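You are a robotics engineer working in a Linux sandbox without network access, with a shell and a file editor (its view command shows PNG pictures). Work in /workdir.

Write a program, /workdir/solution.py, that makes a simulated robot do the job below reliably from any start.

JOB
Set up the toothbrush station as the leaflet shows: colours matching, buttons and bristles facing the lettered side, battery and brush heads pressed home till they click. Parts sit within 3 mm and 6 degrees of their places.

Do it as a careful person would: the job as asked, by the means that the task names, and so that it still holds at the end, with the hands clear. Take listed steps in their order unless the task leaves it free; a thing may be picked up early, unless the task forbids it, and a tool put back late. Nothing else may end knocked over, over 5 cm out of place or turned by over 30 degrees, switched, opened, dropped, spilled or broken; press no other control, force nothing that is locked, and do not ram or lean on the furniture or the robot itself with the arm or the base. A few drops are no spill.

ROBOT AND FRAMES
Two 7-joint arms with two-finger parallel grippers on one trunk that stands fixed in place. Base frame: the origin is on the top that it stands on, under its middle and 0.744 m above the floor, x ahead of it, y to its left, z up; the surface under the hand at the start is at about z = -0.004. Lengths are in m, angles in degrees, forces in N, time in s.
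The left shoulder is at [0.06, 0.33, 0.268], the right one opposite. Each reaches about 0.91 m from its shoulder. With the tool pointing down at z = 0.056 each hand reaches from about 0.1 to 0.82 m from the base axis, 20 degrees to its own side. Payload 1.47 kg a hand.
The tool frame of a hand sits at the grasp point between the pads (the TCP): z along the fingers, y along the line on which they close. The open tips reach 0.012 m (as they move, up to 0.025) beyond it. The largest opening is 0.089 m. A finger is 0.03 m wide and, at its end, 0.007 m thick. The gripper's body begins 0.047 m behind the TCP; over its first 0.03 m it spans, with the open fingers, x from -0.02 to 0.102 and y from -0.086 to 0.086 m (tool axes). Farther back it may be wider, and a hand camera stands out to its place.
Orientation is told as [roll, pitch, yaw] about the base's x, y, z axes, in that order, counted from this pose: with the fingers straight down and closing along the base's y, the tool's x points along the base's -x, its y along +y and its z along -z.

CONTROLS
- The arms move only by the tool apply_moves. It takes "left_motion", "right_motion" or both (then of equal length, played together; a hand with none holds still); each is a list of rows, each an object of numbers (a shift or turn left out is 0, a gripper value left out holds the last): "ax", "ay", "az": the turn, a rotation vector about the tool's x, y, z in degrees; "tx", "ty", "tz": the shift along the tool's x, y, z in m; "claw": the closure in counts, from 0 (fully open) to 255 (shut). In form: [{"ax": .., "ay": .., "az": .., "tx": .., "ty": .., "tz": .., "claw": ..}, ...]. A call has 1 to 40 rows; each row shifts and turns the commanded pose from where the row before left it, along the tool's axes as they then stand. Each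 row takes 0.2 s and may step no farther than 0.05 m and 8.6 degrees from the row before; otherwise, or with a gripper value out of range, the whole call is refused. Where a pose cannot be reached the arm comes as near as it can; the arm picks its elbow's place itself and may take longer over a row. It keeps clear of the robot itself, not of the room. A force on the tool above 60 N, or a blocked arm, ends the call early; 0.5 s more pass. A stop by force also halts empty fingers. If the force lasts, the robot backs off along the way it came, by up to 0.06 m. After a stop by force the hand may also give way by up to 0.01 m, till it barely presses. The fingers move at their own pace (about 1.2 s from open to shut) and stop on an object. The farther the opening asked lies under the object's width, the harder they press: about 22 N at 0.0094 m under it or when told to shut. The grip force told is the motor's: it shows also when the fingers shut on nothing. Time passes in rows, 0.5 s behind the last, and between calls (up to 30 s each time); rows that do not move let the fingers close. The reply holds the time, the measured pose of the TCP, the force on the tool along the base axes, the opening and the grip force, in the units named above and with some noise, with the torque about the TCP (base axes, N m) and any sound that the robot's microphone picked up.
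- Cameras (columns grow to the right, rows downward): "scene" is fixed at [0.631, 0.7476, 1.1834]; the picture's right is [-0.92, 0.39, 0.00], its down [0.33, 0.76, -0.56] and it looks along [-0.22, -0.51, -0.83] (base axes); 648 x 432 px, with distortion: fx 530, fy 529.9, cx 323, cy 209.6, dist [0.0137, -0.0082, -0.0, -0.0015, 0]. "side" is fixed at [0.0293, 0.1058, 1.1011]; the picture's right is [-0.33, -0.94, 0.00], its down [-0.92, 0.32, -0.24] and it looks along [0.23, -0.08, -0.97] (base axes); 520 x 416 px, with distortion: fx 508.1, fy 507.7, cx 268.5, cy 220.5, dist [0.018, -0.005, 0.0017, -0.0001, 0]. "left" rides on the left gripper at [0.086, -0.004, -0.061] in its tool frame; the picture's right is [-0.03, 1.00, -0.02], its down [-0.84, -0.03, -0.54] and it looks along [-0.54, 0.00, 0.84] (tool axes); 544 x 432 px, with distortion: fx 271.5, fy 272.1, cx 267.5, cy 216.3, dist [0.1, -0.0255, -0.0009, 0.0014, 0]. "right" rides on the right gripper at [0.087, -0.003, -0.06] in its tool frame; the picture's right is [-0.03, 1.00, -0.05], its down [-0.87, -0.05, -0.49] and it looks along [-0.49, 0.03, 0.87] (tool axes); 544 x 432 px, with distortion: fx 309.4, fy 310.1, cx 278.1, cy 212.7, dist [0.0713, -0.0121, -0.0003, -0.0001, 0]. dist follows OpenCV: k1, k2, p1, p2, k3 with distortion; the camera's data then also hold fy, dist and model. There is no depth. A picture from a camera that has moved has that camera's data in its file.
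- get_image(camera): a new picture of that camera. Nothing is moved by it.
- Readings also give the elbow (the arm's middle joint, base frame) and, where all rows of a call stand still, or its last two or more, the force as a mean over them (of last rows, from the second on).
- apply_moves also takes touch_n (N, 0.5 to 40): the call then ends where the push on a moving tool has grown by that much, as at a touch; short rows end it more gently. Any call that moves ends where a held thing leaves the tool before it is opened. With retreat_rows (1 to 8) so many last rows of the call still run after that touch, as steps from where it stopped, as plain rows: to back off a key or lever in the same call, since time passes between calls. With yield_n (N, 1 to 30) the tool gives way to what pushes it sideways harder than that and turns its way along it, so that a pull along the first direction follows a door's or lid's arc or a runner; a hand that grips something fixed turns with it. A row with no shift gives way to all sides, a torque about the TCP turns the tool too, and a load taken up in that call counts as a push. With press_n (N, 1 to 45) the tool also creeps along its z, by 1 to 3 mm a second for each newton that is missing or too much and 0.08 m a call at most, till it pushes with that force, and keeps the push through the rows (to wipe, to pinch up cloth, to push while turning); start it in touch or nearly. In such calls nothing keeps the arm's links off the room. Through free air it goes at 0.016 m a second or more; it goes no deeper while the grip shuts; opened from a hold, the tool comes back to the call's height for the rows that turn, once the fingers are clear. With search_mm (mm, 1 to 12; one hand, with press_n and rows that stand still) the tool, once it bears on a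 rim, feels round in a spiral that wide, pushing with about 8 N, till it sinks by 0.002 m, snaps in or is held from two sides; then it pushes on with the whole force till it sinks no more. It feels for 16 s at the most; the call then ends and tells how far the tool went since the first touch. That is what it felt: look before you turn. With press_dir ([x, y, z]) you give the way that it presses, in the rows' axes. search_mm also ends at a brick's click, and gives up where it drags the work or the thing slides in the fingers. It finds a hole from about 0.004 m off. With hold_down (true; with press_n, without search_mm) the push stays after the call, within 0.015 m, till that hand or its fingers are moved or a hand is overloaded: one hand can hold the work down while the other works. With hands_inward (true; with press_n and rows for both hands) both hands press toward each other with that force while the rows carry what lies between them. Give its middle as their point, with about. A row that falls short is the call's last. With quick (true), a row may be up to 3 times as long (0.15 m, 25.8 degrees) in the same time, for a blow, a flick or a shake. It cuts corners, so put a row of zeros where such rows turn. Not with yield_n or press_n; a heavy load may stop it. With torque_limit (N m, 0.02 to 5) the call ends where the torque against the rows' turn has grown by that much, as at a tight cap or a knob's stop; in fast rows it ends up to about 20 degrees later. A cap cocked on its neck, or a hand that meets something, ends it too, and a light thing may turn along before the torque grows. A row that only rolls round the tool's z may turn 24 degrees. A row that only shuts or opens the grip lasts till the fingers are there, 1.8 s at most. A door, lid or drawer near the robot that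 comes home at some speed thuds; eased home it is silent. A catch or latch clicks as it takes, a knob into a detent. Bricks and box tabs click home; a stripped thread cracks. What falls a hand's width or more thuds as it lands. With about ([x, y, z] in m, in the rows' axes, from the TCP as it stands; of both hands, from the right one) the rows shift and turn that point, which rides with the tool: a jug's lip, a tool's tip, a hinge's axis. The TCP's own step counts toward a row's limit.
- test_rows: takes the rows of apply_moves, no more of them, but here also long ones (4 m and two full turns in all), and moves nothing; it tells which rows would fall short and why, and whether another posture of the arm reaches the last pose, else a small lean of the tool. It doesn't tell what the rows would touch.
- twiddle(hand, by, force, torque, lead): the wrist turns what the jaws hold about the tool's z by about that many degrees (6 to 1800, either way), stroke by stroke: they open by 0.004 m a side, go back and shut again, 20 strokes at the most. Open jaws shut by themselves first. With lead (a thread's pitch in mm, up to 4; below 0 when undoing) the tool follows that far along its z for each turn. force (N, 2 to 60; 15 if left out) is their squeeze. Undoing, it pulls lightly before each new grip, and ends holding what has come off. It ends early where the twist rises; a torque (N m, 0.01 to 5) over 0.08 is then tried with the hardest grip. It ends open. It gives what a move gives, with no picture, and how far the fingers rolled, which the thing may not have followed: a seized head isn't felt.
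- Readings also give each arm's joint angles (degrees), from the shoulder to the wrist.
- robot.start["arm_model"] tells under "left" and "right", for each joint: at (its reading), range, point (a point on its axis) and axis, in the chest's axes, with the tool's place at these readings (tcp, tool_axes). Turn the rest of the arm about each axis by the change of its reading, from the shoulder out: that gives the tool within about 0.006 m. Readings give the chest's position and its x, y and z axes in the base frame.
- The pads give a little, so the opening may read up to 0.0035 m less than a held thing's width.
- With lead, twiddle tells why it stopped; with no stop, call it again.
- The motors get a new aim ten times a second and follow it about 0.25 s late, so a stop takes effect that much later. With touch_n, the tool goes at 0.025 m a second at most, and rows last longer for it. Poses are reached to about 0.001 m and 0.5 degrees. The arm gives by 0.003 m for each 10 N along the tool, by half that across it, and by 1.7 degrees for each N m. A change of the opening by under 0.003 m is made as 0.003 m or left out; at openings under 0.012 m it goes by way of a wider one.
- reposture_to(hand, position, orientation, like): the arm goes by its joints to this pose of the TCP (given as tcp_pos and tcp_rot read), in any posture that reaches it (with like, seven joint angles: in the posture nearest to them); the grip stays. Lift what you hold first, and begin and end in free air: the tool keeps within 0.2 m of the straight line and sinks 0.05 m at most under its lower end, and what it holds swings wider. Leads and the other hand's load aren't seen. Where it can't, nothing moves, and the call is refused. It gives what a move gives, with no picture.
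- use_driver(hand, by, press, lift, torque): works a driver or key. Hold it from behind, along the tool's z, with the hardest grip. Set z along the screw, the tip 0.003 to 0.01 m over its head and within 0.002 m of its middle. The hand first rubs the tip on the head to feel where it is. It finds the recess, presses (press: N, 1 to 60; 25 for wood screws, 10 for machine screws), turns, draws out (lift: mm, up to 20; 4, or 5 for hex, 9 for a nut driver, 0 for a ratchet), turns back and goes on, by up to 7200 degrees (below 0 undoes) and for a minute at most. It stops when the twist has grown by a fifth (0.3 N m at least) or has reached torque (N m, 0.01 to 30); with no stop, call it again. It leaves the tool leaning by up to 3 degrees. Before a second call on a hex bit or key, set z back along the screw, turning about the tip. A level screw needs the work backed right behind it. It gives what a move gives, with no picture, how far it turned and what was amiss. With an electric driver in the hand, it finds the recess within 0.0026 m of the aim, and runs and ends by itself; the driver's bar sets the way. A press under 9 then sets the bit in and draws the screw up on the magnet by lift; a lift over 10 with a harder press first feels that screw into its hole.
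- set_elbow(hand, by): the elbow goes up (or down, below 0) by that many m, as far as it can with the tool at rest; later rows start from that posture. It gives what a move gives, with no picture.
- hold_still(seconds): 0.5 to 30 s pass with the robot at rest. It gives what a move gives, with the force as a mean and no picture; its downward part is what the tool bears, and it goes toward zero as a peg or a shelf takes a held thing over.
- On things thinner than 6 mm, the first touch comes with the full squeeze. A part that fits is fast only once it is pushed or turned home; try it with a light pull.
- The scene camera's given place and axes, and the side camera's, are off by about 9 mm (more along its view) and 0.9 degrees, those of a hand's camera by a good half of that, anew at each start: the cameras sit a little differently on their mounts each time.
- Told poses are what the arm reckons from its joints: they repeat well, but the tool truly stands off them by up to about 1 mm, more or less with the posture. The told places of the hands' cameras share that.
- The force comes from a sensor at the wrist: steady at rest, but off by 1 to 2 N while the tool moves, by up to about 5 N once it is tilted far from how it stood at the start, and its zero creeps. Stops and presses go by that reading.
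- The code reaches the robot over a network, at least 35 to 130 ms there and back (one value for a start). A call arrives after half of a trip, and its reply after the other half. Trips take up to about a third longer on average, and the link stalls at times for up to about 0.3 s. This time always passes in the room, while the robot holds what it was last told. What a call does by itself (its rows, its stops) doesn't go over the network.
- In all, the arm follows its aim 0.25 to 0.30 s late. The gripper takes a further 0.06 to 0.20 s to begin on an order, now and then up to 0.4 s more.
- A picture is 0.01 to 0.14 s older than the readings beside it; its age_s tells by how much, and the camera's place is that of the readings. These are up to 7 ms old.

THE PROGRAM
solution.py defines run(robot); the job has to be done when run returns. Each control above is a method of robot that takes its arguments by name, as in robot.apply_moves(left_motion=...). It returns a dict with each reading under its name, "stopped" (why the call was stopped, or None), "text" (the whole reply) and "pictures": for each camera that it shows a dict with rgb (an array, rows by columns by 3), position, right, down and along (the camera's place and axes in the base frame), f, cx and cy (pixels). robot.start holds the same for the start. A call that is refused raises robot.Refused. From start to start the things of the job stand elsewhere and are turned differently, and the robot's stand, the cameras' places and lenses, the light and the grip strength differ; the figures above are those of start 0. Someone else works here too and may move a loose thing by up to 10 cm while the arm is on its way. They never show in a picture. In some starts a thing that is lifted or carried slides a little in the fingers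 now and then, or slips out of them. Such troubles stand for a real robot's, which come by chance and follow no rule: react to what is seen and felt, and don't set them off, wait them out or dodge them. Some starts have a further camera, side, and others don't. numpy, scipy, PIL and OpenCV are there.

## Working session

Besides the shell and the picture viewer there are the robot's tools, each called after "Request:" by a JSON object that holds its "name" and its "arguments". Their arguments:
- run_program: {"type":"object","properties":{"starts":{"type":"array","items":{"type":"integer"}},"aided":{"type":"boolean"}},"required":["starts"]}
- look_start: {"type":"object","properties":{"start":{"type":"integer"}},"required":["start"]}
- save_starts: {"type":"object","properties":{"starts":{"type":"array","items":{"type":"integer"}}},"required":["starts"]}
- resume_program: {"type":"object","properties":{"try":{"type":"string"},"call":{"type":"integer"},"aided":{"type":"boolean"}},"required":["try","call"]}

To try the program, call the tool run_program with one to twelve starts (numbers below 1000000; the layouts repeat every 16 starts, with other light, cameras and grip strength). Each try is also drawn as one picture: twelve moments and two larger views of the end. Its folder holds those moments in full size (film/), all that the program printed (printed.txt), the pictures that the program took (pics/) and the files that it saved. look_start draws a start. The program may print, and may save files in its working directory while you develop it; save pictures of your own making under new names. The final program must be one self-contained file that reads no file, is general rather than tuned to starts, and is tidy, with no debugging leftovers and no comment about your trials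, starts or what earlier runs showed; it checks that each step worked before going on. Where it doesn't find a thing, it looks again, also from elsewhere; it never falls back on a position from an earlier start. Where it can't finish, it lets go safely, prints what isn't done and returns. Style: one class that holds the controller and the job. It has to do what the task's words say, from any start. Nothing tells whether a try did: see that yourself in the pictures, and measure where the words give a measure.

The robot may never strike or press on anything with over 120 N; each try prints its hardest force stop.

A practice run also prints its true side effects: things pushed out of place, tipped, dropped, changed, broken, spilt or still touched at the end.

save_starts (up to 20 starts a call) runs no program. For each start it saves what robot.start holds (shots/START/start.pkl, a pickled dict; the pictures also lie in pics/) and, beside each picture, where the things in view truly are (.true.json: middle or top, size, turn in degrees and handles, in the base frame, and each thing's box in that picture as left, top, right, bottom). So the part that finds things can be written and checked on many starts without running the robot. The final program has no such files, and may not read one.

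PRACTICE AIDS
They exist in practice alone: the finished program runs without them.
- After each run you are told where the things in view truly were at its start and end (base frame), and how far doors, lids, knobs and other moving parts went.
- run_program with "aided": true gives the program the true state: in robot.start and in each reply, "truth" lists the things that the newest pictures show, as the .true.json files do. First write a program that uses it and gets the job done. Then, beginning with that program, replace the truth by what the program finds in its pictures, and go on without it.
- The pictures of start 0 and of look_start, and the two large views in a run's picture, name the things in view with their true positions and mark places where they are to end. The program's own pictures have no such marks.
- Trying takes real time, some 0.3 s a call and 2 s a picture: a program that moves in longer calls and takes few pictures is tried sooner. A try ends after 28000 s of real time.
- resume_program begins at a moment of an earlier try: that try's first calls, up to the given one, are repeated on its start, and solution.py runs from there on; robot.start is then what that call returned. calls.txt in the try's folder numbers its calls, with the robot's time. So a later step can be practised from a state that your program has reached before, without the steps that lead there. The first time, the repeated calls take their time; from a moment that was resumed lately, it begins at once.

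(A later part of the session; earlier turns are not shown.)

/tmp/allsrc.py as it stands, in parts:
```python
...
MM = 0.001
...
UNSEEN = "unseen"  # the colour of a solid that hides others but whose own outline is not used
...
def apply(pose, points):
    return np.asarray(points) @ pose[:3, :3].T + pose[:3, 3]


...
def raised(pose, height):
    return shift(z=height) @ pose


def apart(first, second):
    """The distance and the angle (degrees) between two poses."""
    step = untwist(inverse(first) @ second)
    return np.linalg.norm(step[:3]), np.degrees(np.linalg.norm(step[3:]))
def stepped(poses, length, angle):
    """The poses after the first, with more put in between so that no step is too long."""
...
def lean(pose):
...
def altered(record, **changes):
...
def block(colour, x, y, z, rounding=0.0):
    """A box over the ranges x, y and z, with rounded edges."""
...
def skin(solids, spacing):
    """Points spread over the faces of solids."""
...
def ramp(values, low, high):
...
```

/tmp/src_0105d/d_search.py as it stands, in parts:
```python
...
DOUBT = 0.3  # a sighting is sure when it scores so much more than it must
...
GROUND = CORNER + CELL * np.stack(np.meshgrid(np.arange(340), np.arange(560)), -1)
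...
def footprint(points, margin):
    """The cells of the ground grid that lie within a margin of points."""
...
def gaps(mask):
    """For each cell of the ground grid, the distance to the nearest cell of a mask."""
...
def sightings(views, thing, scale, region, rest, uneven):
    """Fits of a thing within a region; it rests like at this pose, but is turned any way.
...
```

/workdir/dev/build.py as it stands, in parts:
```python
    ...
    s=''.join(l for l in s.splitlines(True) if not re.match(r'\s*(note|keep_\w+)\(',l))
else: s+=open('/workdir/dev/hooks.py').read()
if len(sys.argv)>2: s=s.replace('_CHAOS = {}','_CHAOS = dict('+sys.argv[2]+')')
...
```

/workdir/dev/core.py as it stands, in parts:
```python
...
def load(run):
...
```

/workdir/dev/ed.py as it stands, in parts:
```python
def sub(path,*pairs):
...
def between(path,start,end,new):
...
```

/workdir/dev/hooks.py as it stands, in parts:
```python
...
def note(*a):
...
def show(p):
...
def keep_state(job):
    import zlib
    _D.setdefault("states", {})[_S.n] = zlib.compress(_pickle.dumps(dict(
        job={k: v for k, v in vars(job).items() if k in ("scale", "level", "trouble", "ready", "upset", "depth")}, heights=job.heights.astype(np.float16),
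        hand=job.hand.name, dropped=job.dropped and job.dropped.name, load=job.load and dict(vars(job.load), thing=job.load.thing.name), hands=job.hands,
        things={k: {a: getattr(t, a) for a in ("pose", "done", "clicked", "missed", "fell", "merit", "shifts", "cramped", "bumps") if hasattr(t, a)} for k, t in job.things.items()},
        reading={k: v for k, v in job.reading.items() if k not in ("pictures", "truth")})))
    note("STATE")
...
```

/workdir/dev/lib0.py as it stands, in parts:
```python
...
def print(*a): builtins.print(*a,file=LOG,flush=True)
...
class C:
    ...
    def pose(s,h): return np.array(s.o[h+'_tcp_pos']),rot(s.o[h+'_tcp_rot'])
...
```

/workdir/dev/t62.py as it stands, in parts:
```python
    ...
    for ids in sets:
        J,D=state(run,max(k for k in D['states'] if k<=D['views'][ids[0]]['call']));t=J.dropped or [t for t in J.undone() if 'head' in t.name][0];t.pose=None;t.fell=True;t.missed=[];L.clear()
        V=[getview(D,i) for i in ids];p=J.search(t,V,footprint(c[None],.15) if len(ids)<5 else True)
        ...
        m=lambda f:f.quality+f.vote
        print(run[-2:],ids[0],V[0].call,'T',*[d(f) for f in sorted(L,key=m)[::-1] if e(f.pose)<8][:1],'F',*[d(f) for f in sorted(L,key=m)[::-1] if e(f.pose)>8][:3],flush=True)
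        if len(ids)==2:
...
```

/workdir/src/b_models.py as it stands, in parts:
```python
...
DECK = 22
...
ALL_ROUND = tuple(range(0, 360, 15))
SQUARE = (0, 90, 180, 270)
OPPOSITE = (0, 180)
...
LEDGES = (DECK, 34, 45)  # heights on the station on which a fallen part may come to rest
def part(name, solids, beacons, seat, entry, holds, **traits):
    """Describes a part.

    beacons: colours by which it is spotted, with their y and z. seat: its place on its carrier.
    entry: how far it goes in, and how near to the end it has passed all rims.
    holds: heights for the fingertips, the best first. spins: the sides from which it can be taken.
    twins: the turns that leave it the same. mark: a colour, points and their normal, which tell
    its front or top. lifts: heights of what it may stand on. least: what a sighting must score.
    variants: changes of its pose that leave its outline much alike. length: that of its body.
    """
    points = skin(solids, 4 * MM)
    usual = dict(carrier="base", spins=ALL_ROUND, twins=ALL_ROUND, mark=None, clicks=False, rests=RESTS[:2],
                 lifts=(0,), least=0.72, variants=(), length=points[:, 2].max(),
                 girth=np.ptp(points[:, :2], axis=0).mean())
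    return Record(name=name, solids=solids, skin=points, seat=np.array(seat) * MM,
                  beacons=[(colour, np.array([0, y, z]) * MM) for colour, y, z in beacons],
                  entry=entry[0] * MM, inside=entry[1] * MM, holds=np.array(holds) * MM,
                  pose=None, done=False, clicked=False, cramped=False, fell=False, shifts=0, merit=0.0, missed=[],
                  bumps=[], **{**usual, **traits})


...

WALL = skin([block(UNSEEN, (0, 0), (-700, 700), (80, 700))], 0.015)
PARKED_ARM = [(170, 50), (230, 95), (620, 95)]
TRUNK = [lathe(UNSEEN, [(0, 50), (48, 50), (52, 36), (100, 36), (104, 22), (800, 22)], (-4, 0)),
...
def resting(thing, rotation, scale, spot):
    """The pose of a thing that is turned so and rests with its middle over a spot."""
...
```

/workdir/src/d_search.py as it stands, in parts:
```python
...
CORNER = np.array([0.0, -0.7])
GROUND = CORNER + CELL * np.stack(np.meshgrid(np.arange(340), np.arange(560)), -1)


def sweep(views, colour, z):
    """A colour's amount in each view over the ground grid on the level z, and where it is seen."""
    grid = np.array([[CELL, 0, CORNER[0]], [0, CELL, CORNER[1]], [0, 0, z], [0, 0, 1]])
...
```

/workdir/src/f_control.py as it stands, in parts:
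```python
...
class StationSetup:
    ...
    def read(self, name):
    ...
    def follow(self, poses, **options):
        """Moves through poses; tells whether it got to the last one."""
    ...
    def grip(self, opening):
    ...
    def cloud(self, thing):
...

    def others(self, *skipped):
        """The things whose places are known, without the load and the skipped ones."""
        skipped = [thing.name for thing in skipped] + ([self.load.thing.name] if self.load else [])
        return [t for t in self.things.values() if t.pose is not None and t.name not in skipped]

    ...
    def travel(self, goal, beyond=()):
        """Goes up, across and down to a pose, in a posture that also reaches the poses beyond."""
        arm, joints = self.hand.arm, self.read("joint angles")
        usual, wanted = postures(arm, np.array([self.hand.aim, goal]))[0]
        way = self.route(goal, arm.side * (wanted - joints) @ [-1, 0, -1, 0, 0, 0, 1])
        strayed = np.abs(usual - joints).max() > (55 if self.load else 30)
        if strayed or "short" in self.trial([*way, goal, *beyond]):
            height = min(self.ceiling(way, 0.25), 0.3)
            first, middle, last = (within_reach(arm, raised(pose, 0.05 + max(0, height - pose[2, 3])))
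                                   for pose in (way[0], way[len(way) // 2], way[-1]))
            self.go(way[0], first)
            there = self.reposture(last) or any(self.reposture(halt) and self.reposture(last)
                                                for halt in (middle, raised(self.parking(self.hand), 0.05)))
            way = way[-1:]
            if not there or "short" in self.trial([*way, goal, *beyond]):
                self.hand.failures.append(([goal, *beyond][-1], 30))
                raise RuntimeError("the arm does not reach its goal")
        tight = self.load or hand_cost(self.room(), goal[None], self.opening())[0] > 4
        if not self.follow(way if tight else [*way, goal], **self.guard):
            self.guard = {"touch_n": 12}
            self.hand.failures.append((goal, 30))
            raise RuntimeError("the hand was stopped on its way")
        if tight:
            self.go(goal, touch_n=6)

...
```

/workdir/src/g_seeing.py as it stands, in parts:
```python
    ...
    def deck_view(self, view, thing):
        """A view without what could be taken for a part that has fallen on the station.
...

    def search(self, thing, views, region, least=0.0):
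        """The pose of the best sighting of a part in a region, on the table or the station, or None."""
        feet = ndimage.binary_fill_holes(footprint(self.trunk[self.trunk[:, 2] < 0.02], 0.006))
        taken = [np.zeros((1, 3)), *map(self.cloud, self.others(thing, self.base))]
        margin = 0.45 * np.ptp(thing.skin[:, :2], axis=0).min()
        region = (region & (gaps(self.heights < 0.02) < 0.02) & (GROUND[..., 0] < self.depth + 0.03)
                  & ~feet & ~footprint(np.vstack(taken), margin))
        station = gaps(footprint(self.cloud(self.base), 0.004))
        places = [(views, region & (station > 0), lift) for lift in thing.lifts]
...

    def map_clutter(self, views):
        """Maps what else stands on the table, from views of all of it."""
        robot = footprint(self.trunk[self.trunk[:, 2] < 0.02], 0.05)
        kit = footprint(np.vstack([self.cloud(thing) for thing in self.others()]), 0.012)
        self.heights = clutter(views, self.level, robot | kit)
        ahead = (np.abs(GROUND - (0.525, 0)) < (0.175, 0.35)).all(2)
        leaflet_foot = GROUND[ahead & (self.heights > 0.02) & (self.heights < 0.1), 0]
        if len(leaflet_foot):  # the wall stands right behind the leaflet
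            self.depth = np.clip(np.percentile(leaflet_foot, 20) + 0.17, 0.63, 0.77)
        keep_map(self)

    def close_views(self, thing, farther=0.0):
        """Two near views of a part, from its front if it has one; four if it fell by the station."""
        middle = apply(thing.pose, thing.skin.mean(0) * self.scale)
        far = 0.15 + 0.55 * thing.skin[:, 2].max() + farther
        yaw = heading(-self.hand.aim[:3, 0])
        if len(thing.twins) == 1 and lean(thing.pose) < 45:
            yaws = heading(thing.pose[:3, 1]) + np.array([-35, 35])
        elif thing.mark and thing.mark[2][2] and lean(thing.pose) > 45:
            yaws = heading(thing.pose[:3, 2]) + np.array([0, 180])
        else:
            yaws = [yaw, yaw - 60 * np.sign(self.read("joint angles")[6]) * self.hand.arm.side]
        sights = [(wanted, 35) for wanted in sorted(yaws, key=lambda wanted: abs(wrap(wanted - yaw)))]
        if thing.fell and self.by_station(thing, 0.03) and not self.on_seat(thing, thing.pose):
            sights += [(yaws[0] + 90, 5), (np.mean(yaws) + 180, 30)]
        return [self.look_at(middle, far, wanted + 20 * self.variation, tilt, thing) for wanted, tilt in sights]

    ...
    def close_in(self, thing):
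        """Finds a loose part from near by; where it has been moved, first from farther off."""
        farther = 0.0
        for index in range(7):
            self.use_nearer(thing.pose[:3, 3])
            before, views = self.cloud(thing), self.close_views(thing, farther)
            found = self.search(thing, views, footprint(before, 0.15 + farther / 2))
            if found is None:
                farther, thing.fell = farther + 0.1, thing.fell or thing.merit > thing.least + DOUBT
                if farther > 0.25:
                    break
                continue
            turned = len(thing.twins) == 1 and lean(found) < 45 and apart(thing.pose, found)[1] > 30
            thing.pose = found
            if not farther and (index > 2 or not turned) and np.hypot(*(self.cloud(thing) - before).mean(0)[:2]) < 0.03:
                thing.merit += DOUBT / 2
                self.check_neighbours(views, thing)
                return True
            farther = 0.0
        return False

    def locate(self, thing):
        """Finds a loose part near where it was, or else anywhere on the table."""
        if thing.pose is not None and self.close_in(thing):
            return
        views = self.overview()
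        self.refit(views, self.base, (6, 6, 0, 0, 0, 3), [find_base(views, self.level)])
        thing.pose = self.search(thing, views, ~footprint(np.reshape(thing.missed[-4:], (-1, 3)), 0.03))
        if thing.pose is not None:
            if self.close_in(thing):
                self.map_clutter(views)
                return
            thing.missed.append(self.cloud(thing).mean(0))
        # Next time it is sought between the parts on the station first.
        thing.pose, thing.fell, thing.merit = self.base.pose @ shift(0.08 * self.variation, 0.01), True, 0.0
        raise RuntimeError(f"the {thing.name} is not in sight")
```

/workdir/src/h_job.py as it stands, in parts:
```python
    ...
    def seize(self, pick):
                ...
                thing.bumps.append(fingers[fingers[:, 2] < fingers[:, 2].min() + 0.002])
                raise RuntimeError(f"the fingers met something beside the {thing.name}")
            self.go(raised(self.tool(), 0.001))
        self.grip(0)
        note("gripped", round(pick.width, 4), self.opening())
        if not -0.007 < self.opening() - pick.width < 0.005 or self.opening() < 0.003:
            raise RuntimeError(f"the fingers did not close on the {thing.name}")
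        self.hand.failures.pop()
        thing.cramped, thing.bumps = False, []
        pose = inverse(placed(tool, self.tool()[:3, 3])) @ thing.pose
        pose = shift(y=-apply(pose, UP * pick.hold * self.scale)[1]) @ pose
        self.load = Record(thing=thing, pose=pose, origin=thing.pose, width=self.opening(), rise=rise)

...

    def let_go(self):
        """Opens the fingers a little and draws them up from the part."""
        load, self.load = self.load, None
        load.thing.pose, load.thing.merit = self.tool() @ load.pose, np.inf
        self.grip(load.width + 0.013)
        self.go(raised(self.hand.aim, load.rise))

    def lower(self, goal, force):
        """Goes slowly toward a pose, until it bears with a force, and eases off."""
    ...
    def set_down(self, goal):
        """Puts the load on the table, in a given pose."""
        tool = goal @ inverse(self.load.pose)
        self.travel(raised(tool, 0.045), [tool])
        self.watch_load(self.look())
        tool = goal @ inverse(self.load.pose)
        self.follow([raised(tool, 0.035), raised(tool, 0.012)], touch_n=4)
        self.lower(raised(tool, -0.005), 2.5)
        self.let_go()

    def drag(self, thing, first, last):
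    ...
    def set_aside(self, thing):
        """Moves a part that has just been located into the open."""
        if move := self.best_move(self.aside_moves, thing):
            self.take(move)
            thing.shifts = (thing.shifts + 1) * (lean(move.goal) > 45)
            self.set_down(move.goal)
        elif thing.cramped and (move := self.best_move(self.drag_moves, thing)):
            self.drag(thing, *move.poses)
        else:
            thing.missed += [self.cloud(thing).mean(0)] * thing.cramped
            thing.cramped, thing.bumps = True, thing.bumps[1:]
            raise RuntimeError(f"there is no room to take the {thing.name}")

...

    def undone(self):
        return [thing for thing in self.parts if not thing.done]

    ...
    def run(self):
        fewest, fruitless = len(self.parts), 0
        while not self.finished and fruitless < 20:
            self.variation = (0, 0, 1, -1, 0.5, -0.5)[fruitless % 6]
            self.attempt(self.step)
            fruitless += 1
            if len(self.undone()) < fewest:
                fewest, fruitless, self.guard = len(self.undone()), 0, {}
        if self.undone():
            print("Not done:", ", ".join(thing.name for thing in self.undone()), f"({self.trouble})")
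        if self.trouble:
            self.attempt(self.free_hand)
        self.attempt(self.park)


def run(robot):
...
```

View /workdir/viz/v.png

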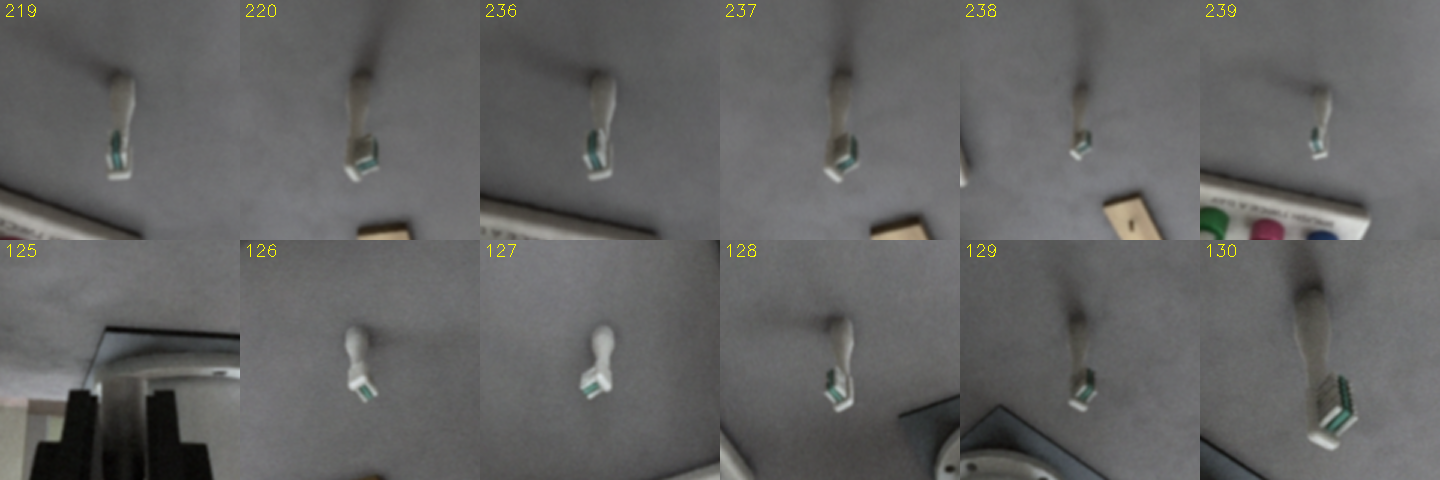

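```bash
cd /workdir/dev && python - <<'E'
from ed import *
between('src/g_seeing.py','    def search(','    def map_clutter(','''    def resting_places(self, thing, views, region):
        """Each way in which a part may rest: the views to use, the area, the height and the pose."""
        slim, rests = thing.spins == OPPOSITE, thing.rests
        taken = np.vstack([np.zeros(3), *map(self.cloud, self.others(thing, self.base))])
        region = (region & (gaps(self.heights < 0.02) < 0.02) & (GROUND[..., 0] < self.depth) & TABLE
                  & ~footprint(taken, 0.45 * np.ptp(thing.skin[:, :2], axis=0).min()))
        station = gaps(footprint(self.cloud(self.base), 0.004))
        levels = [(views, region & (station > 0), lift) for lift in thing.lifts]
        if thing.fell and (region & (station == 0)).any():
            bare = [self.deck_view(view, thing) for view in views]
            levels += [(bare, region & (station < 0.03), lift) for lift in LEDGES]
        for (seen, area, lift), rotation in itertools.product(levels, rests[:1] if slim and not thing.fell else rests):
            if slim and lean(rotation) > 45:  # white rims look much like it
                area = area & (gaps(PLATES | (self.heights > 0.02)) > 0.011)
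            elif slim and lift > DECK:
                continue
            yield seen, area, lift, resting(thing, rotation, self.scale, (0, 0, self.level + lift * MM * self.scale))

    def search(self, thing, views, region, least=0.0):
        """The pose of the best sighting of a part in a region, on the table or the station, or None."""
        best, most = None, max(least, thing.least)
        known = [(spot, -0.09) for spot in thing.missed]
        if thing.pose is not None and thing.merit > thing.least + DOUBT / 2:
            known.append((self.middle(thing), 0.15 if self.ready and thing.verified else 0.0))
        for seen, area, lift, rest in self.resting_places(thing, views, region):
            lying = lean(rest) > 45
            if lift in LEDGES and most > thing.least + 1.5 * DOUBT:
                break
            if lying and not thing.fell and thing.spins == ALL_ROUND and most > thing.least + 1.5 * DOUBT:
                break
            if lying:
                odds = -0.04 - 0.05 * (lift >= DECK) - 0.05 * (lift > DECK)
            else:  # a white part has less contrast where it has fallen than on its tray
                odds = 0.1 * (thing.fell and thing.spins == OPPOSITE)
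            for fit in sightings(seen, thing, self.scale, area, rest, lift in LEDGES or (lying and thing.spins != SQUARE)):
                middle = self.middle(altered(thing, pose=fit.pose))
                merit = fit.quality + fit.vote + odds
                merit += sum(bonus * ramp(np.linalg.norm(middle - spot), 0.035, 0.012) for spot, bonus in known)
                if merit > most:
                    best, most, thing.merit = fit.pose, merit, merit
        note("search", thing.name, [v.index for v in views], round(most, 2), show(best))
        return best

''')
sub('src/g_seeing.py','''        known = [(spot, -0.09) for spot in thing.missed]
        if thing.pose is not None and thing.merit > thing.least + DOUBT / 2:
            known.append((self.middle(thing), 0.15 if self.ready and thing.verified else 0.0))
''','''        known = [(spot, -0.09) for spot in thing.missed] + [(spot, DOUBT / 2) for spot in thing.last_seen]
''',
'''                thing.merit += DOUBT / 2
''','''                thing.merit += DOUBT / 2 * (not thing.last_seen)
                thing.last_seen = [self.middle(thing)]
''',
'''~footprint(np.reshape(thing.missed[-4:], (-1, 3)), 0.03))''','''~footprint(np.reshape(thing.missed[-1:], (-1, 3)), 0.03))''',
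'''        middle = apply(thing.pose, thing.skin.mean(0) * self.scale)
        far =''','''        middle = self.middle(thing)
        far =''')
sub('src/b_models.py','bumps=[], **','last_seen=[], bumps=[], **',
'''WALL = skin([block(UNSEEN, (0, 0), (-700, 700), (80, 700))], 0.015)
''','''WALL = skin([block(UNSEEN, (0, 0), (-700, 700), (80, 700)),
             *(block(UNSEEN, (-900, 0), (y, y), (80, 700)) for y in (-690, 690))], 0.015)
''')
sub('src/d_search.py','''np.arange(560)), -1)
''','''np.arange(560)), -1)
PLATES = (np.abs(np.abs(GROUND) - (0.06, 0.33)) < 0.09).all(2)  # under the arms' pedestals
TABLE = ((np.linalg.norm(np.abs(GROUND) - (0.06, 0.33), axis=2) > 0.07)
         & (np.linalg.norm(GROUND, axis=2) > 0.055) & (np.abs(GROUND[..., 1]) < np.minimum(0.42 + GROUND[..., 0], 0.64)))
''')
sub('src/f_control.py','''    def others(self''','''    def middle(self, thing):
        return apply(thing.pose, thing.skin.mean(0) * self.scale)

    def others(self''',
'''        if not self.follow(way if tight else [*way, goal], **self.guard):
            self.guard = {"touch_n": 12}
            self.hand.failures.append((goal, 30))
''','''        way = [self.hand.aim, *stepped([self.hand.aim, *way] + [goal] * (not tight), 0.048, 8.4)]
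        if not self.follow(way[1:], **self.guard):
            self.guard = {"touch_n": 12}
            self.hand.failures.append((goal, 30))
            passed = np.argmin([np.dot(apart(pose, self.hand.aim), (1, 0.005)) for pose in way])
            self.follow([way[max(passed - 1, 0)]], touch_n=20)
''')
sub('src/h_job.py','''    def let_go(self):
        """Opens the fingers a little and draws them up from the part."""''','''    def let_go(self, play=0.013):
        """Opens the fingers by so much and draws them up from the part."""''',
'''        self.grip(load.width + 0.013)
''','''        load.thing.last_seen, load.thing.missed = [self.middle(load.thing)], []
        self.grip(load.width + play)
''','''        self.lower(raised(tool, -0.005), 2.5)
        self.let_go()
''','''        self.lower(raised(tool, -0.005), 2.5)
        self.let_go(max(0.013, 0.036 - self.load.width))
''','''            thing.missed += [self.cloud(thing).mean(0)] * thing.cramped
''','',
'''            fruitless += 1
''','''            fruitless += 1
            if self.trouble and self.ready and fruitless % 5 == 4:
                self.doubt()
''',
'''    def undone(self):''','''    def doubt(self):
        """Where steps keep failing, the sighting may be wrong: has the part sought anew."""
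        for thing in [self.dropped] if self.dropped else self.undone()[:1]:
            if thing.pose is not None and not self.load and 0 < thing.merit < thing.least + 1.5 * DOUBT:
                thing.missed.append(self.middle(thing))
                thing.pose, thing.last_seen = None, []

    def undone(self):''','fruitless < 20','fruitless < 28')
import re
for f in ('g_seeing','h_job'):
    p=f'/workdir/src/{f}.py';s=open(p).read();s=re.sub(r'self\.cloud\((thing|stack\[-1\])\)\.mean\(0\)',r'self.middle(\1)',s);open(p,'w').write(s)
sub('dev/hooks.py','"bumps")','"bumps", "last_seen")')
E
cd ..; F='s/ (green|blue|pink) handle.s head//; s/attempt>step>//; s/\{.stopped.*//; s/ [0-9]+\]/]/'; W=170 dev/l.sh 021_start26 1065 1225 "PLAN|TROUB|search pink h.*head|gripped|truth brush|TOUCH" | sed -E "$F" | cut -c1-130; W=170 dev/l.sh 021_start27 245 272 "PLAN|TROUB|test|REFUSED|TOUCH|truth sand|fit" | sed -E "$F" | cut -c1-170
```

```text
[1072] truth brush head [0.318, 0.092, 0.06] -80.0 0
[1128] search [178, 179, 180, 181] 1.05 [0.3192 0.0921 0.0199] yaw -96.2 lean 0.0
[1146] search [182, 183, 184, 185] 0.94 [0.3196 0.0926 0.0199] yaw -83.3 lean 0.0
[1150] PLAN cost 12.4 pitch 42 spin 0 open 0.02 [ 0.1622 -0.0813 -0.0022] yaw -123.3 lean 0.0
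[1156] gripped 0.0108 0.0
[1156] TROUBLE the fingers did not close on the recover>make_room>set_aside>take>seize
[1163] truth brush head [0.284, 0.076, 0.027] -65.0 85
[1175] search [187, 188, 189, 190] 1.19 [0.3236 0.0936 0.0265] yaw -66.7 lean 90.0
[1195] search [191, 192, 193, 194] 1.39 [0.3206 0.0922 0.0244] yaw -65.9 lean 85.3
[1197] PLAN cost 9.7 pitch -30 spin -90 open 0.02 [ 0.1623 -0.0811 -0.0022] yaw -119.7 lean 0.0
[1202] . apply l 2 {'touch_n': 6} [0.2616, 0.0669, 0.0596] [0.1, -25.3, 23.2] F [-0.7, 0.6, -0.9] w 0.0196 
[1202] TROUBLE the fingers met something beside the recover>make_room>set_aside>take>seize
[1221] search [196, 197, 198, 199] 1.36 [0.3203 0.0925 0.0265] yaw -65.8 lean 90.0
[246] fit 47 floss [42, 43] q 0.70 sh 2.00 d [-0.2 -0. -0. ] [-0. -0. 0.] [ 0.2002 -0.2769 0.0002] yaw 97.5 lean 0.0
[248] PLAN timer cost 4.6 pitch -36 spin 150 open 0.039 [ 0.229 -0.1651 0.0211] yaw -11.7 lean 0.0
[250] test right hand would fall short: row 5 (row 5: the arm would meet the robot's body; short by 0.027 m and 0.0 degrees; no clear posture reaches the last pose fr
[253] test right hand would fall short: row 3 (row 3: the arm would meet the robot's body; short by 0.027 m and 0.0 degrees; no clear posture reaches the last pose fr
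[264] fit 48 floss [44, 45] q 0.75 sh 2.00 d [-0.2 0.2 0. ] [-0. -0. -0.] [ 0.2002 -0.2767 0.0002] yaw 97.5 lean 0.0
[266] PLAN timer cost 6.3 pitch -36 spin 135 open 0.039 [ 0.229 -0.1651 0.0211] yaw 3.3 lean 0.0
[270] fit 49 timer [46] q 0.65 sh 1.00 d [-0.6 -0.5 0. ] [-0. -0. 0.] [ 0.1065 -0.2582 0.0003] yaw -0.0 lean 0.0
[271] TROUBLE the fingers met something beside the timer move_on>take>seize
```

```bash
cd /workdir/dev && python - <<'E'
from ed import *
sub('src/g_seeing.py','''                    best, most, thing.merit = fit.pose, merit, merit
''','''                    best, most, thing.merit = fit.pose, merit, merit
                    thing.last_seen = [middle] if merit > thing.least + DOUBT else thing.last_seen
''')
sub('src/h_job.py','thing.cramped, thing.bumps = False, []','thing.cramped, thing.bumps, thing.last_seen = False, [], []')
sub('dev/t62.py',"print(run[-2:],ids[0],V[0].call,","print(run[-2:],ids[0],p is not None and (round(t.merit,2),round(e(p))),","t.missed=[];","t.missed=[];t.last_seen=[];")
E
(timeout 500 python t41.py '015_start11' '[a-z]+ collar|battery|floss|timer|cup|[a-z]+ handle' > /tmp/a.out 2>&1 &); python t62.py | cut -c1-50; cat /tmp/a.out | cut -c1-600; cd ..; python dev/build.py chaos "head=.7,last=7"
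```

```text
28 219 (np.float64(0.88), 1) T q0.48+0.30(1S) F q0
28 236 (np.float64(0.91), 2) T q0.51+0.30(2S) F q0
28 238 (np.float64(0.89), 2) T q0.49+0.30(2S) F q0
28 242 (np.float64(1.09), 3) T q0.66+0.33(3S) F q0
28 197 (np.float64(0.93), 3) T q0.49+0.34(3S) F q0
28 205 (np.float64(0.91), 2) T q0.53+0.28(2S) F q0
23 125 (np.float64(1.01), 10) T q0.35+0.16(3S) F q
23 127 (np.float64(1.25), 2) T q0.80+0.35(2S) F q0
23 129 (np.float64(1.0), 152) T q0.47+0.34(2S) F q
015_start11 20:None 22:None 24:None 26:1mm-0 28:1mm+0L 32:1mm-0L 36:2mm-0 57:1mm-0 59:1mm-0 65:1mm+1 71:1mm+0 77:1mm-1 83:2mm+0 89:2mm-1 95:1mm+0 103:2mm+0 111:1mm+0 117:1mm-0
18 22.192296504974365
2166 lines
```

Request:
{"name": "run_program", "arguments": {"starts": [23,26,28,29,30,31], "aided": true}}

```text
start 23: the program ran to its end; ended at 4700 s after 2349 calls; force stops 0; side effects: head green was dropped, not set down; picture: runs/022_start23/film.png
truly, at the start (base frame, m): station base middle [0.279, -0.084, 0.019], turned 177.0 degrees; blue toothbrush handle middle [0.307, 0.197, 0.075], turned -102.0 degrees; blue brush collar middle [0.529, 0.019, 0.001], turned 110.0 degrees; pink toothbrush handle middle [0.276, 0.152, 0.075], turned -99.0 degrees; pink brush collar middle [0.309, 0.087, 0.001], turned 122.0 degrees; green toothbrush handle middle [0.362, 0.168, 0.075], turned -107.0 degrees; green brush collar middle [0.361, 0.337, 0.001], turned 80.0 degrees; floss box middle [0.304, -0.513, 0.019], turned -136.0 degrees; sand timer middle [0.495, -0.054, 0.035], turned -69.0 degrees; rinse cup middle [0.493, -0.345, 0.033], turned 38.0 degrees; brush head middle [0.352, -0.323, 0.046], turned -114.0 degrees; brush head middle [0.322, -0.363, 0.046],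 turned -87.0 degrees; brush head middle [0.325, -0.405, 0.046], turned -88.0 degrees; battery pack middle [0.165, -0.454, 0.007], turned 133.0 degrees; laundry detergent middle [0.663, -0.473, 0.138], turned -53.0 degrees; leaflet middle [0.665, -0.149, 0.131], turned -95.0 degrees
truly, at the end (base frame, m): station base middle [0.279, -0.084, 0.019], turned 177.0 degrees; blue toothbrush handle middle [0.385, -0.066, 0.096], turned 177.0 degrees; blue brush collar middle [0.385, -0.066, 0.151], turned 92.0 degrees; pink toothbrush handle middle [0.328, -0.063, 0.096], turned 177.0 degrees; pink brush collar middle [0.329, -0.063, 0.151], turned 103.0 degrees; green toothbrush handle middle [0.27, -0.059, 0.096], turned 177.0 degrees; green brush collar middle [0.27, -0.06, 0.151], turned 62.0 degrees; floss box middle [0.234, -0.124, 0.04], turned 177.0 degrees; sand timer middle [0.167, -0.118, 0.056], turned -102.0 degrees; rinse cup middle [0.194, -0.058, 0.054], turned 110.0 degrees; brush head middle [0.385, -0.064, 0.194], turned 178.0 degrees; brush head middle [0.328, -0.061, 0.194], turned 176.0 degrees; brush head middle [0.33, -0.085, 0.025], turned -71.0 degrees; battery pack middle [0.353, -0.13, 0.035], turned -3.0 degrees; parts bin middle [0.454, 0.458, 0.061], turned -94.0 degrees
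Not done: green handle's head (the hand was stopped on its way)

start 26: the program ran to its end; ended at 4724 s after 2046 calls; force stops 1, the hardest at 216 N; side effects: none; picture: runs/022_start26/film.png
truly, at the start (base frame, m): station base middle [0.329, 0.063, 0.02], turned -90.0 degrees; blue toothbrush handle middle [0.452, 0.402, 0.078], turned -126.0 degrees; blue brush collar middle [0.228, 0.288, 0.001], turned 71.0 degrees; pink toothbrush handle middle [0.275, 0.257, 0.078], turned -75.0 degrees; green toothbrush handle middle [0.359, 0.339, 0.078], turned -119.0 degrees; green brush collar middle [0.469, 0.084, 0.001], turned -63.0 degrees; floss box middle [0.151, -0.092, 0.02], turned 143.0 degrees; sand timer middle [0.477, -0.254, 0.037], turned 34.0 degrees; rinse cup middle [0.537, -0.268, 0.035], turned 108.0 degrees; brush head middle [0.358, -0.174, 0.048], turned -81.0 degrees; brush head middle [0.344, -0.207, 0.048], turned -105.0 degrees; brush head middle [0.352, -0.251, 0.048], turned -76.0 degrees; battery pack middle [0.152, 0.004, 0.008], turned -33.0 degrees; lid middle [0.665, -0.318, 0.264], turned -46.0 degrees; leaflet middle [0.61, 0.067, 0.129], turned -90.0 degrees; laundry detergent middle [0.665, -0.318, 0.139], turned -46.0 degrees
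truly, at the end (base frame, m): station base middle [0.302, 0.055, 0.02], turned -97.0 degrees; blue toothbrush handle middle [0.29, 0.167, 0.1], turned -97.0 degrees; blue brush collar middle [0.29, 0.167, 0.158], turned 49.0 degrees; pink toothbrush handle middle [0.283, 0.108, 0.1], turned -97.0 degrees; pink brush collar middle [0.284, 0.108, 0.158], turned -118.0 degrees; green toothbrush handle middle [0.276, 0.047, 0.1], turned -99.0 degrees; green brush collar middle [0.276, 0.048, 0.158], turned -91.0 degrees; floss box middle [0.339, 0.005, 0.042], turned 83.0 degrees; sand timer middle [0.33, -0.064, 0.059], turned 57.0 degrees; rinse cup middle [0.27, -0.032, 0.057], turned 50.0 degrees; brush head middle [0.281, 0.108, 0.203], turned -95.0 degrees; brush head middle [0.274, 0.047, 0.203], turned -97.0 degrees; brush head middle [0.288, 0.167, 0.203], turned -96.0 degrees; battery pack middle [0.355, 0.129, 0.036], turned 83.0 degrees; parts bin middle [0.386, -0.485, 0.059], turned -83.0 degrees; parts bin middle [0.396, 0.578, 0.059], turned -100.0 degrees

start 28: the program ran to its end; ended at 1725 s after 1076 calls; force stops 0; side effects: none; picture: runs/022_start28/film.png
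truly, at the start (base frame, m): station base middle [0.198, -0.037, 0.022], turned 73.0 degrees; blue toothbrush handle middle [0.272, 0.167, 0.08], turned -82.0 degrees; blue brush collar middle [0.427, 0.175, 0.003], turned 92.0 degrees; pink toothbrush handle middle [0.349, 0.083, 0.08], turned -88.0 degrees; pink brush collar middle [0.355, 0.221, 0.003], turned 83.0 degrees; green toothbrush handle middle [0.277, 0.247, 0.08], turned -110.0 degrees; green brush collar middle [0.114, 0.172, 0.003], turned -53.0 degrees; floss box middle [0.49, -0.131, 0.022], turned 163.0 degrees; sand timer middle [0.31, -0.119, 0.039], turned 40.0 degrees; rinse cup middle [0.475, -0.364, 0.036], turned 149.0 degrees; brush head middle [0.356, -0.325, 0.049], turned -85.0 degrees; brush head middle [0.358, -0.355, 0.049], turned -78.0 degrees; brush head middle [0.347, -0.407, 0.049], turned -79.0 degrees; battery pack middle [0.453, -0.081, 0.01], turned 32.0 degrees; leaflet middle [0.647, -0.073, 0.135], turned -85.0 degrees; lid middle [0.694, -0.406, 0.265], turned -107.0 degrees
truly, at the end (base frame, m): station base middle [0.198, -0.037, 0.022], turned 73.0 degrees; blue toothbrush handle middle [0.188, -0.15, 0.102], turned 73.0 degrees; blue brush collar middle [0.189, -0.15, 0.159], turned 61.0 degrees; pink toothbrush handle middle [0.206, -0.093, 0.102], turned 74.0 degrees; pink brush collar middle [0.206, -0.093, 0.159], turned 37.0 degrees; green toothbrush handle middle [0.224, -0.036, 0.102], turned 73.0 degrees; green brush collar middle [0.224, -0.035, 0.159], turned -42.0 degrees; floss box middle [0.169, 0.019, 0.044], turned 73.0 degrees; sand timer middle [0.192, 0.084, 0.061], turned 68.0 degrees; rinse cup middle [0.246, 0.042, 0.058], turned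 -138.0 degrees; brush head middle [0.19, -0.151, 0.204], turned 73.0 degrees; brush head middle [0.208, -0.094, 0.204], turned 74.0 degrees; brush head middle [0.226, -0.036, 0.204], turned 73.0 degrees; battery pack middle [0.132, -0.1, 0.038], turned -107.0 degrees; parts bin middle [0.363, 0.459, 0.058], turned -89.0 degrees; parts bin middle [0.408, -0.652, 0.058], turned -89.0 degrees

start 29: the program ran to its end; ended at 1311 s after 858 calls; force stops 0; side effects: none; picture: runs/022_start29/film.png
truly, at the start (base frame, m): station base middle [0.194, -0.02, 0.013], turned -84.0 degrees; blue toothbrush handle middle [0.35, 0.297, 0.067], turned -55.0 degrees; blue brush collar middle [0.352, 0.193, -0.005], turned -65.0 degrees; pink toothbrush handle middle [0.363, 0.416, 0.067], turned -66.0 degrees; pink brush collar middle [0.262, 0.489, -0.005], turned 136.0 degrees; green toothbrush handle middle [0.362, 0.114, 0.067], turned -62.0 degrees; green brush collar middle [0.477, 0.049, -0.005], turned -178.0 degrees; floss box middle [0.237, -0.313, 0.013], turned -169.0 degrees; sand timer middle [0.209, -0.273, 0.028], turned -29.0 degrees; rinse cup middle [0.095, -0.217, 0.026], turned 101.0 degrees; brush head middle [0.376, -0.198, 0.039], turned -102.0 degrees; brush head middle [0.381, -0.254, 0.039], turned -68.0 degrees; brush head middle [0.394, -0.3, 0.039], turned -95.0 degrees; battery pack middle [0.468, -0.235, 0.001], turned -130.0 degrees; lid middle [0.684, -0.256, 0.258], turned -100.0 degrees; leaflet middle [0.633, 0.07, 0.129], turned -86.0 degrees
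truly, at the end (base frame, m): station base middle [0.194, -0.02, 0.013], turned -84.0 degrees; blue toothbrush handle middle [0.16, 0.08, 0.088], turned -85.0 degrees; blue brush collar middle [0.16, 0.08, 0.142], turned -98.0 degrees; pink toothbrush handle middle [0.166, 0.024, 0.088], turned -85.0 degrees; pink brush collar middle [0.165, 0.024, 0.142], turned 111.0 degrees; green toothbrush handle middle [0.172, -0.032, 0.088], turned -86.0 degrees; green brush collar middle [0.172, -0.032, 0.142], turned 136.0 degrees; floss box middle [0.239, -0.058, 0.033], turned 96.0 degrees; sand timer middle [0.244, -0.123, 0.049], turned -25.0 degrees; rinse cup middle [0.182, -0.105, 0.047], turned 122.0 degrees; brush head middle [0.17, -0.032, 0.183], turned -83.0 degrees; brush head middle [0.164, 0.023, 0.184], turned -84.0 degrees; brush head middle [0.158, 0.08, 0.184], turned -85.0 degrees; battery pack middle [0.227, 0.059, 0.028], turned 96.0 degrees; parts bin middle [0.351, 0.613, 0.058], turned -84.0 degrees; parts bin middle [0.429, -0.459, 0.058], turned -101.0 degrees

start 30: the program ran to its end; ended at 1513 s after 968 calls; force stops 0; side effects: none; picture: runs/022_start30/film.png
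truly, at the start (base frame, m): station base middle [0.202, -0.122, 0.016], turned 2.0 degrees; blue toothbrush handle middle [0.189, 0.09, 0.071], turned -97.0 degrees; blue brush collar middle [0.303, 0.364, -0.002], turned 110.0 degrees; pink toothbrush handle middle [0.296, 0.17, 0.071], turned -52.0 degrees; pink brush collar middle [0.417, 0.315, -0.002], turned -7.0 degrees; green toothbrush handle middle [0.424, 0.231, 0.071], turned -99.0 degrees; green brush collar middle [0.431, 0.12, -0.002], turned 91.0 degrees; floss box middle [0.188, -0.423, 0.016], turned 43.0 degrees; sand timer middle [0.486, -0.159, 0.032], turned 149.0 degrees; rinse cup middle [0.4, 0.023, 0.03], turned -107.0 degrees; brush head middle [0.334, -0.305, 0.043], turned -100.0 degrees; brush head middle [0.32, -0.33, 0.043], turned -104.0 degrees; brush head middle [0.316, -0.431, 0.043], turned -102.0 degrees; battery pack middle [0.374, -0.287, 0.004], turned -82.0 degrees; lid middle [0.633, -0.428, 0.26], turned -131.0 degrees; lid middle [0.624, 0.263, 0.108], turned -39.0 degrees
truly, at the end (base frame, m): station base middle [0.203, -0.121, 0.016], turned 2.0 degrees; blue toothbrush handle middle [0.099, -0.15, 0.092], turned 1.0 degrees; blue brush collar middle [0.099, -0.15, 0.147], turned -157.0 degrees; pink toothbrush handle middle [0.156, -0.147, 0.092], turned 2.0 degrees; pink brush collar middle [0.156, -0.147, 0.147], turned -19.0 degrees; green toothbrush handle middle [0.213, -0.145, 0.092], turned 0.0 degrees; green brush collar middle [0.213, -0.145, 0.147], turned 47.0 degrees; floss box middle [0.244, -0.078, 0.037], turned -177.0 degrees; sand timer middle [0.311, -0.077, 0.053], turned 167.0 degrees; rinse cup middle [0.289, -0.139, 0.051], turned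 -119.0 degrees; brush head middle [0.099, -0.152, 0.191], turned 2.0 degrees; brush head middle [0.156, -0.149, 0.19], turned 0.0 degrees; brush head middle [0.213, -0.147, 0.19], turned 2.0 degrees; battery pack middle [0.125, -0.083, 0.031], turned 3.0 degrees; parts bin middle [0.347, -0.58, 0.052], turned -122.0 degrees; parts bin middle [0.377, 0.485, 0.052], turned -90.0 degrees

start 31: the program ran to its end; ended at 1904 s after 1123 calls; force stops 0; side effects: none; picture: runs/022_start31/film.png
truly, at the start (base frame, m): station base middle [0.319, 0.101, 0.014], turned -90.0 degrees; blue toothbrush handle middle [0.453, 0.4, 0.068], turned -52.0 degrees; blue brush collar middle [0.334, 0.352, -0.003], turned -97.0 degrees; pink toothbrush handle middle [0.486, 0.209, 0.068], turned -113.0 degrees; pink brush collar middle [0.405, 0.373, -0.003], turned -119.0 degrees; green toothbrush handle middle [0.267, 0.275, 0.068], turned -110.0 degrees; green brush collar middle [0.212, 0.196, -0.003], turned -77.0 degrees; floss box middle [0.208, 0.043, 0.014], turned -160.0 degrees; sand timer middle [0.432, -0.252, 0.03], turned -30.0 degrees; rinse cup middle [0.269, -0.245, 0.028], turned -91.0 degrees; brush head middle [0.339, -0.16, 0.041], turned -100.0 degrees; brush head middle [0.329, -0.254, 0.041], turned -81.0 degrees; brush head middle [0.344, -0.297, 0.041], turned -91.0 degrees; battery pack middle [0.452, 0.059, 0.003], turned 116.0 degrees; leaflet middle [0.638, 0.081, 0.12], turned -93.0 degrees; lid middle [0.7, 0.393, 0.102], turned -114.0 degrees
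truly, at the end (base frame, m): station base middle [0.319, 0.101, 0.014], turned -90.0 degrees; blue toothbrush handle middle [0.297, 0.203, 0.089], turned -90.0 degrees; blue brush collar middle [0.297, 0.203, 0.142], turned -126.0 degrees; pink toothbrush handle middle [0.296, 0.148, 0.089], turned -87.0 degrees; pink brush collar middle [0.297, 0.147, 0.142], turned -167.0 degrees; green toothbrush handle middle [0.297, 0.092, 0.089], turned -89.0 degrees; green brush collar middle [0.297, 0.092, 0.142], turned -105.0 degrees; floss box middle [0.36, 0.059, 0.035], turned -90.0 degrees; sand timer middle [0.358, -0.005, 0.05], turned -1.0 degrees; rinse cup middle [0.299, 0.019, 0.048], turned -61.0 degrees; brush head middle [0.295, 0.092, 0.183], turned -90.0 degrees; brush head middle [0.294, 0.148, 0.183], turned -94.0 degrees; brush head middle [0.295, 0.203, 0.183], turned -90.0 degrees; battery pack middle [0.36, 0.175, 0.029], turned -90.0 degrees; parts bin middle [0.385, -0.512, 0.057], turned -92.0 degrees; parts bin middle [0.422, 0.576, 0.057], turned -92.0 degrees
```

```bash
cd /workdir; dev/tr.sh '022_*' | sed -E 's/attempt>step>//g; s/make_room>set_aside/MR/g; s/fingers met something beside/BUMP/g; s/fingers did not close on/NOCLOSE/g; s/>take>seize//g' | cut -c1-900
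```

```text
== 022_start23:  | 0 CHAOS blue-head 6 13 | 576 blue-head slipped  | 0 CHAOS pink-head 38 39 | 851 STOP insert>travel | 0 CHAOS green-head 32 39 | 929 green-head slipped  | 1150 green-head is not in sight recover>locate(x8) | 2293 STOP recover>L>look_at>travel>go(x19) | 2349 STOP park>travel>go | [2349 4700] END real 5121 cpu 2060 
== 022_start26:  | 0 CHAOS blue-head 12 17 | 608 blue-head slipped  | 781 no room to take blue-head MR | 907 BUMP blue-head MR | 0 CHAOS pink-head 10 13 | 1040 pink-head slipped  | 1240 no room to take pink-head recover>MR | 1299 STOP recover>L>look_at>travel>go | 1326 cup moved recover>MR | 1354 BUMP cup recover>MR(x2) | 1439 STOP recover>MR>travel | 1460 no room to take pink-head recover>MR | 1590 STOP recover>MR>drag>go | 1804 cup moved take>seize | [2046 4724] END real 5509 cpu 2327 
== 022_start28:  | 142 battery moved MR | 0 CHAOS pink-head 22 25 | 632 pink-head slipped  | 0 CHAOS green-head 21 25 | 840 green-head slipped  | [1076 1724] END real 2213 cpu 638 
== 022_start29:  | 0 CHAOS pink-head 7 14 | 607 pink-head slipped  | [858 1311] END real 1626 cpu 389 
== 022_start30:  | 694 no room to take green-head MR | 0 CHAOS green-head 18 20 | 716 green-head slipped  | [968 1512] END real 1868 cpu 455 
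== 022_start31:  | 0 CHAOS pink-head 16 17 | 642 pink-head slipped  | 754 BUMP pink-head recover>MR | [1123 1904] END real 2279 cpu 642 
```

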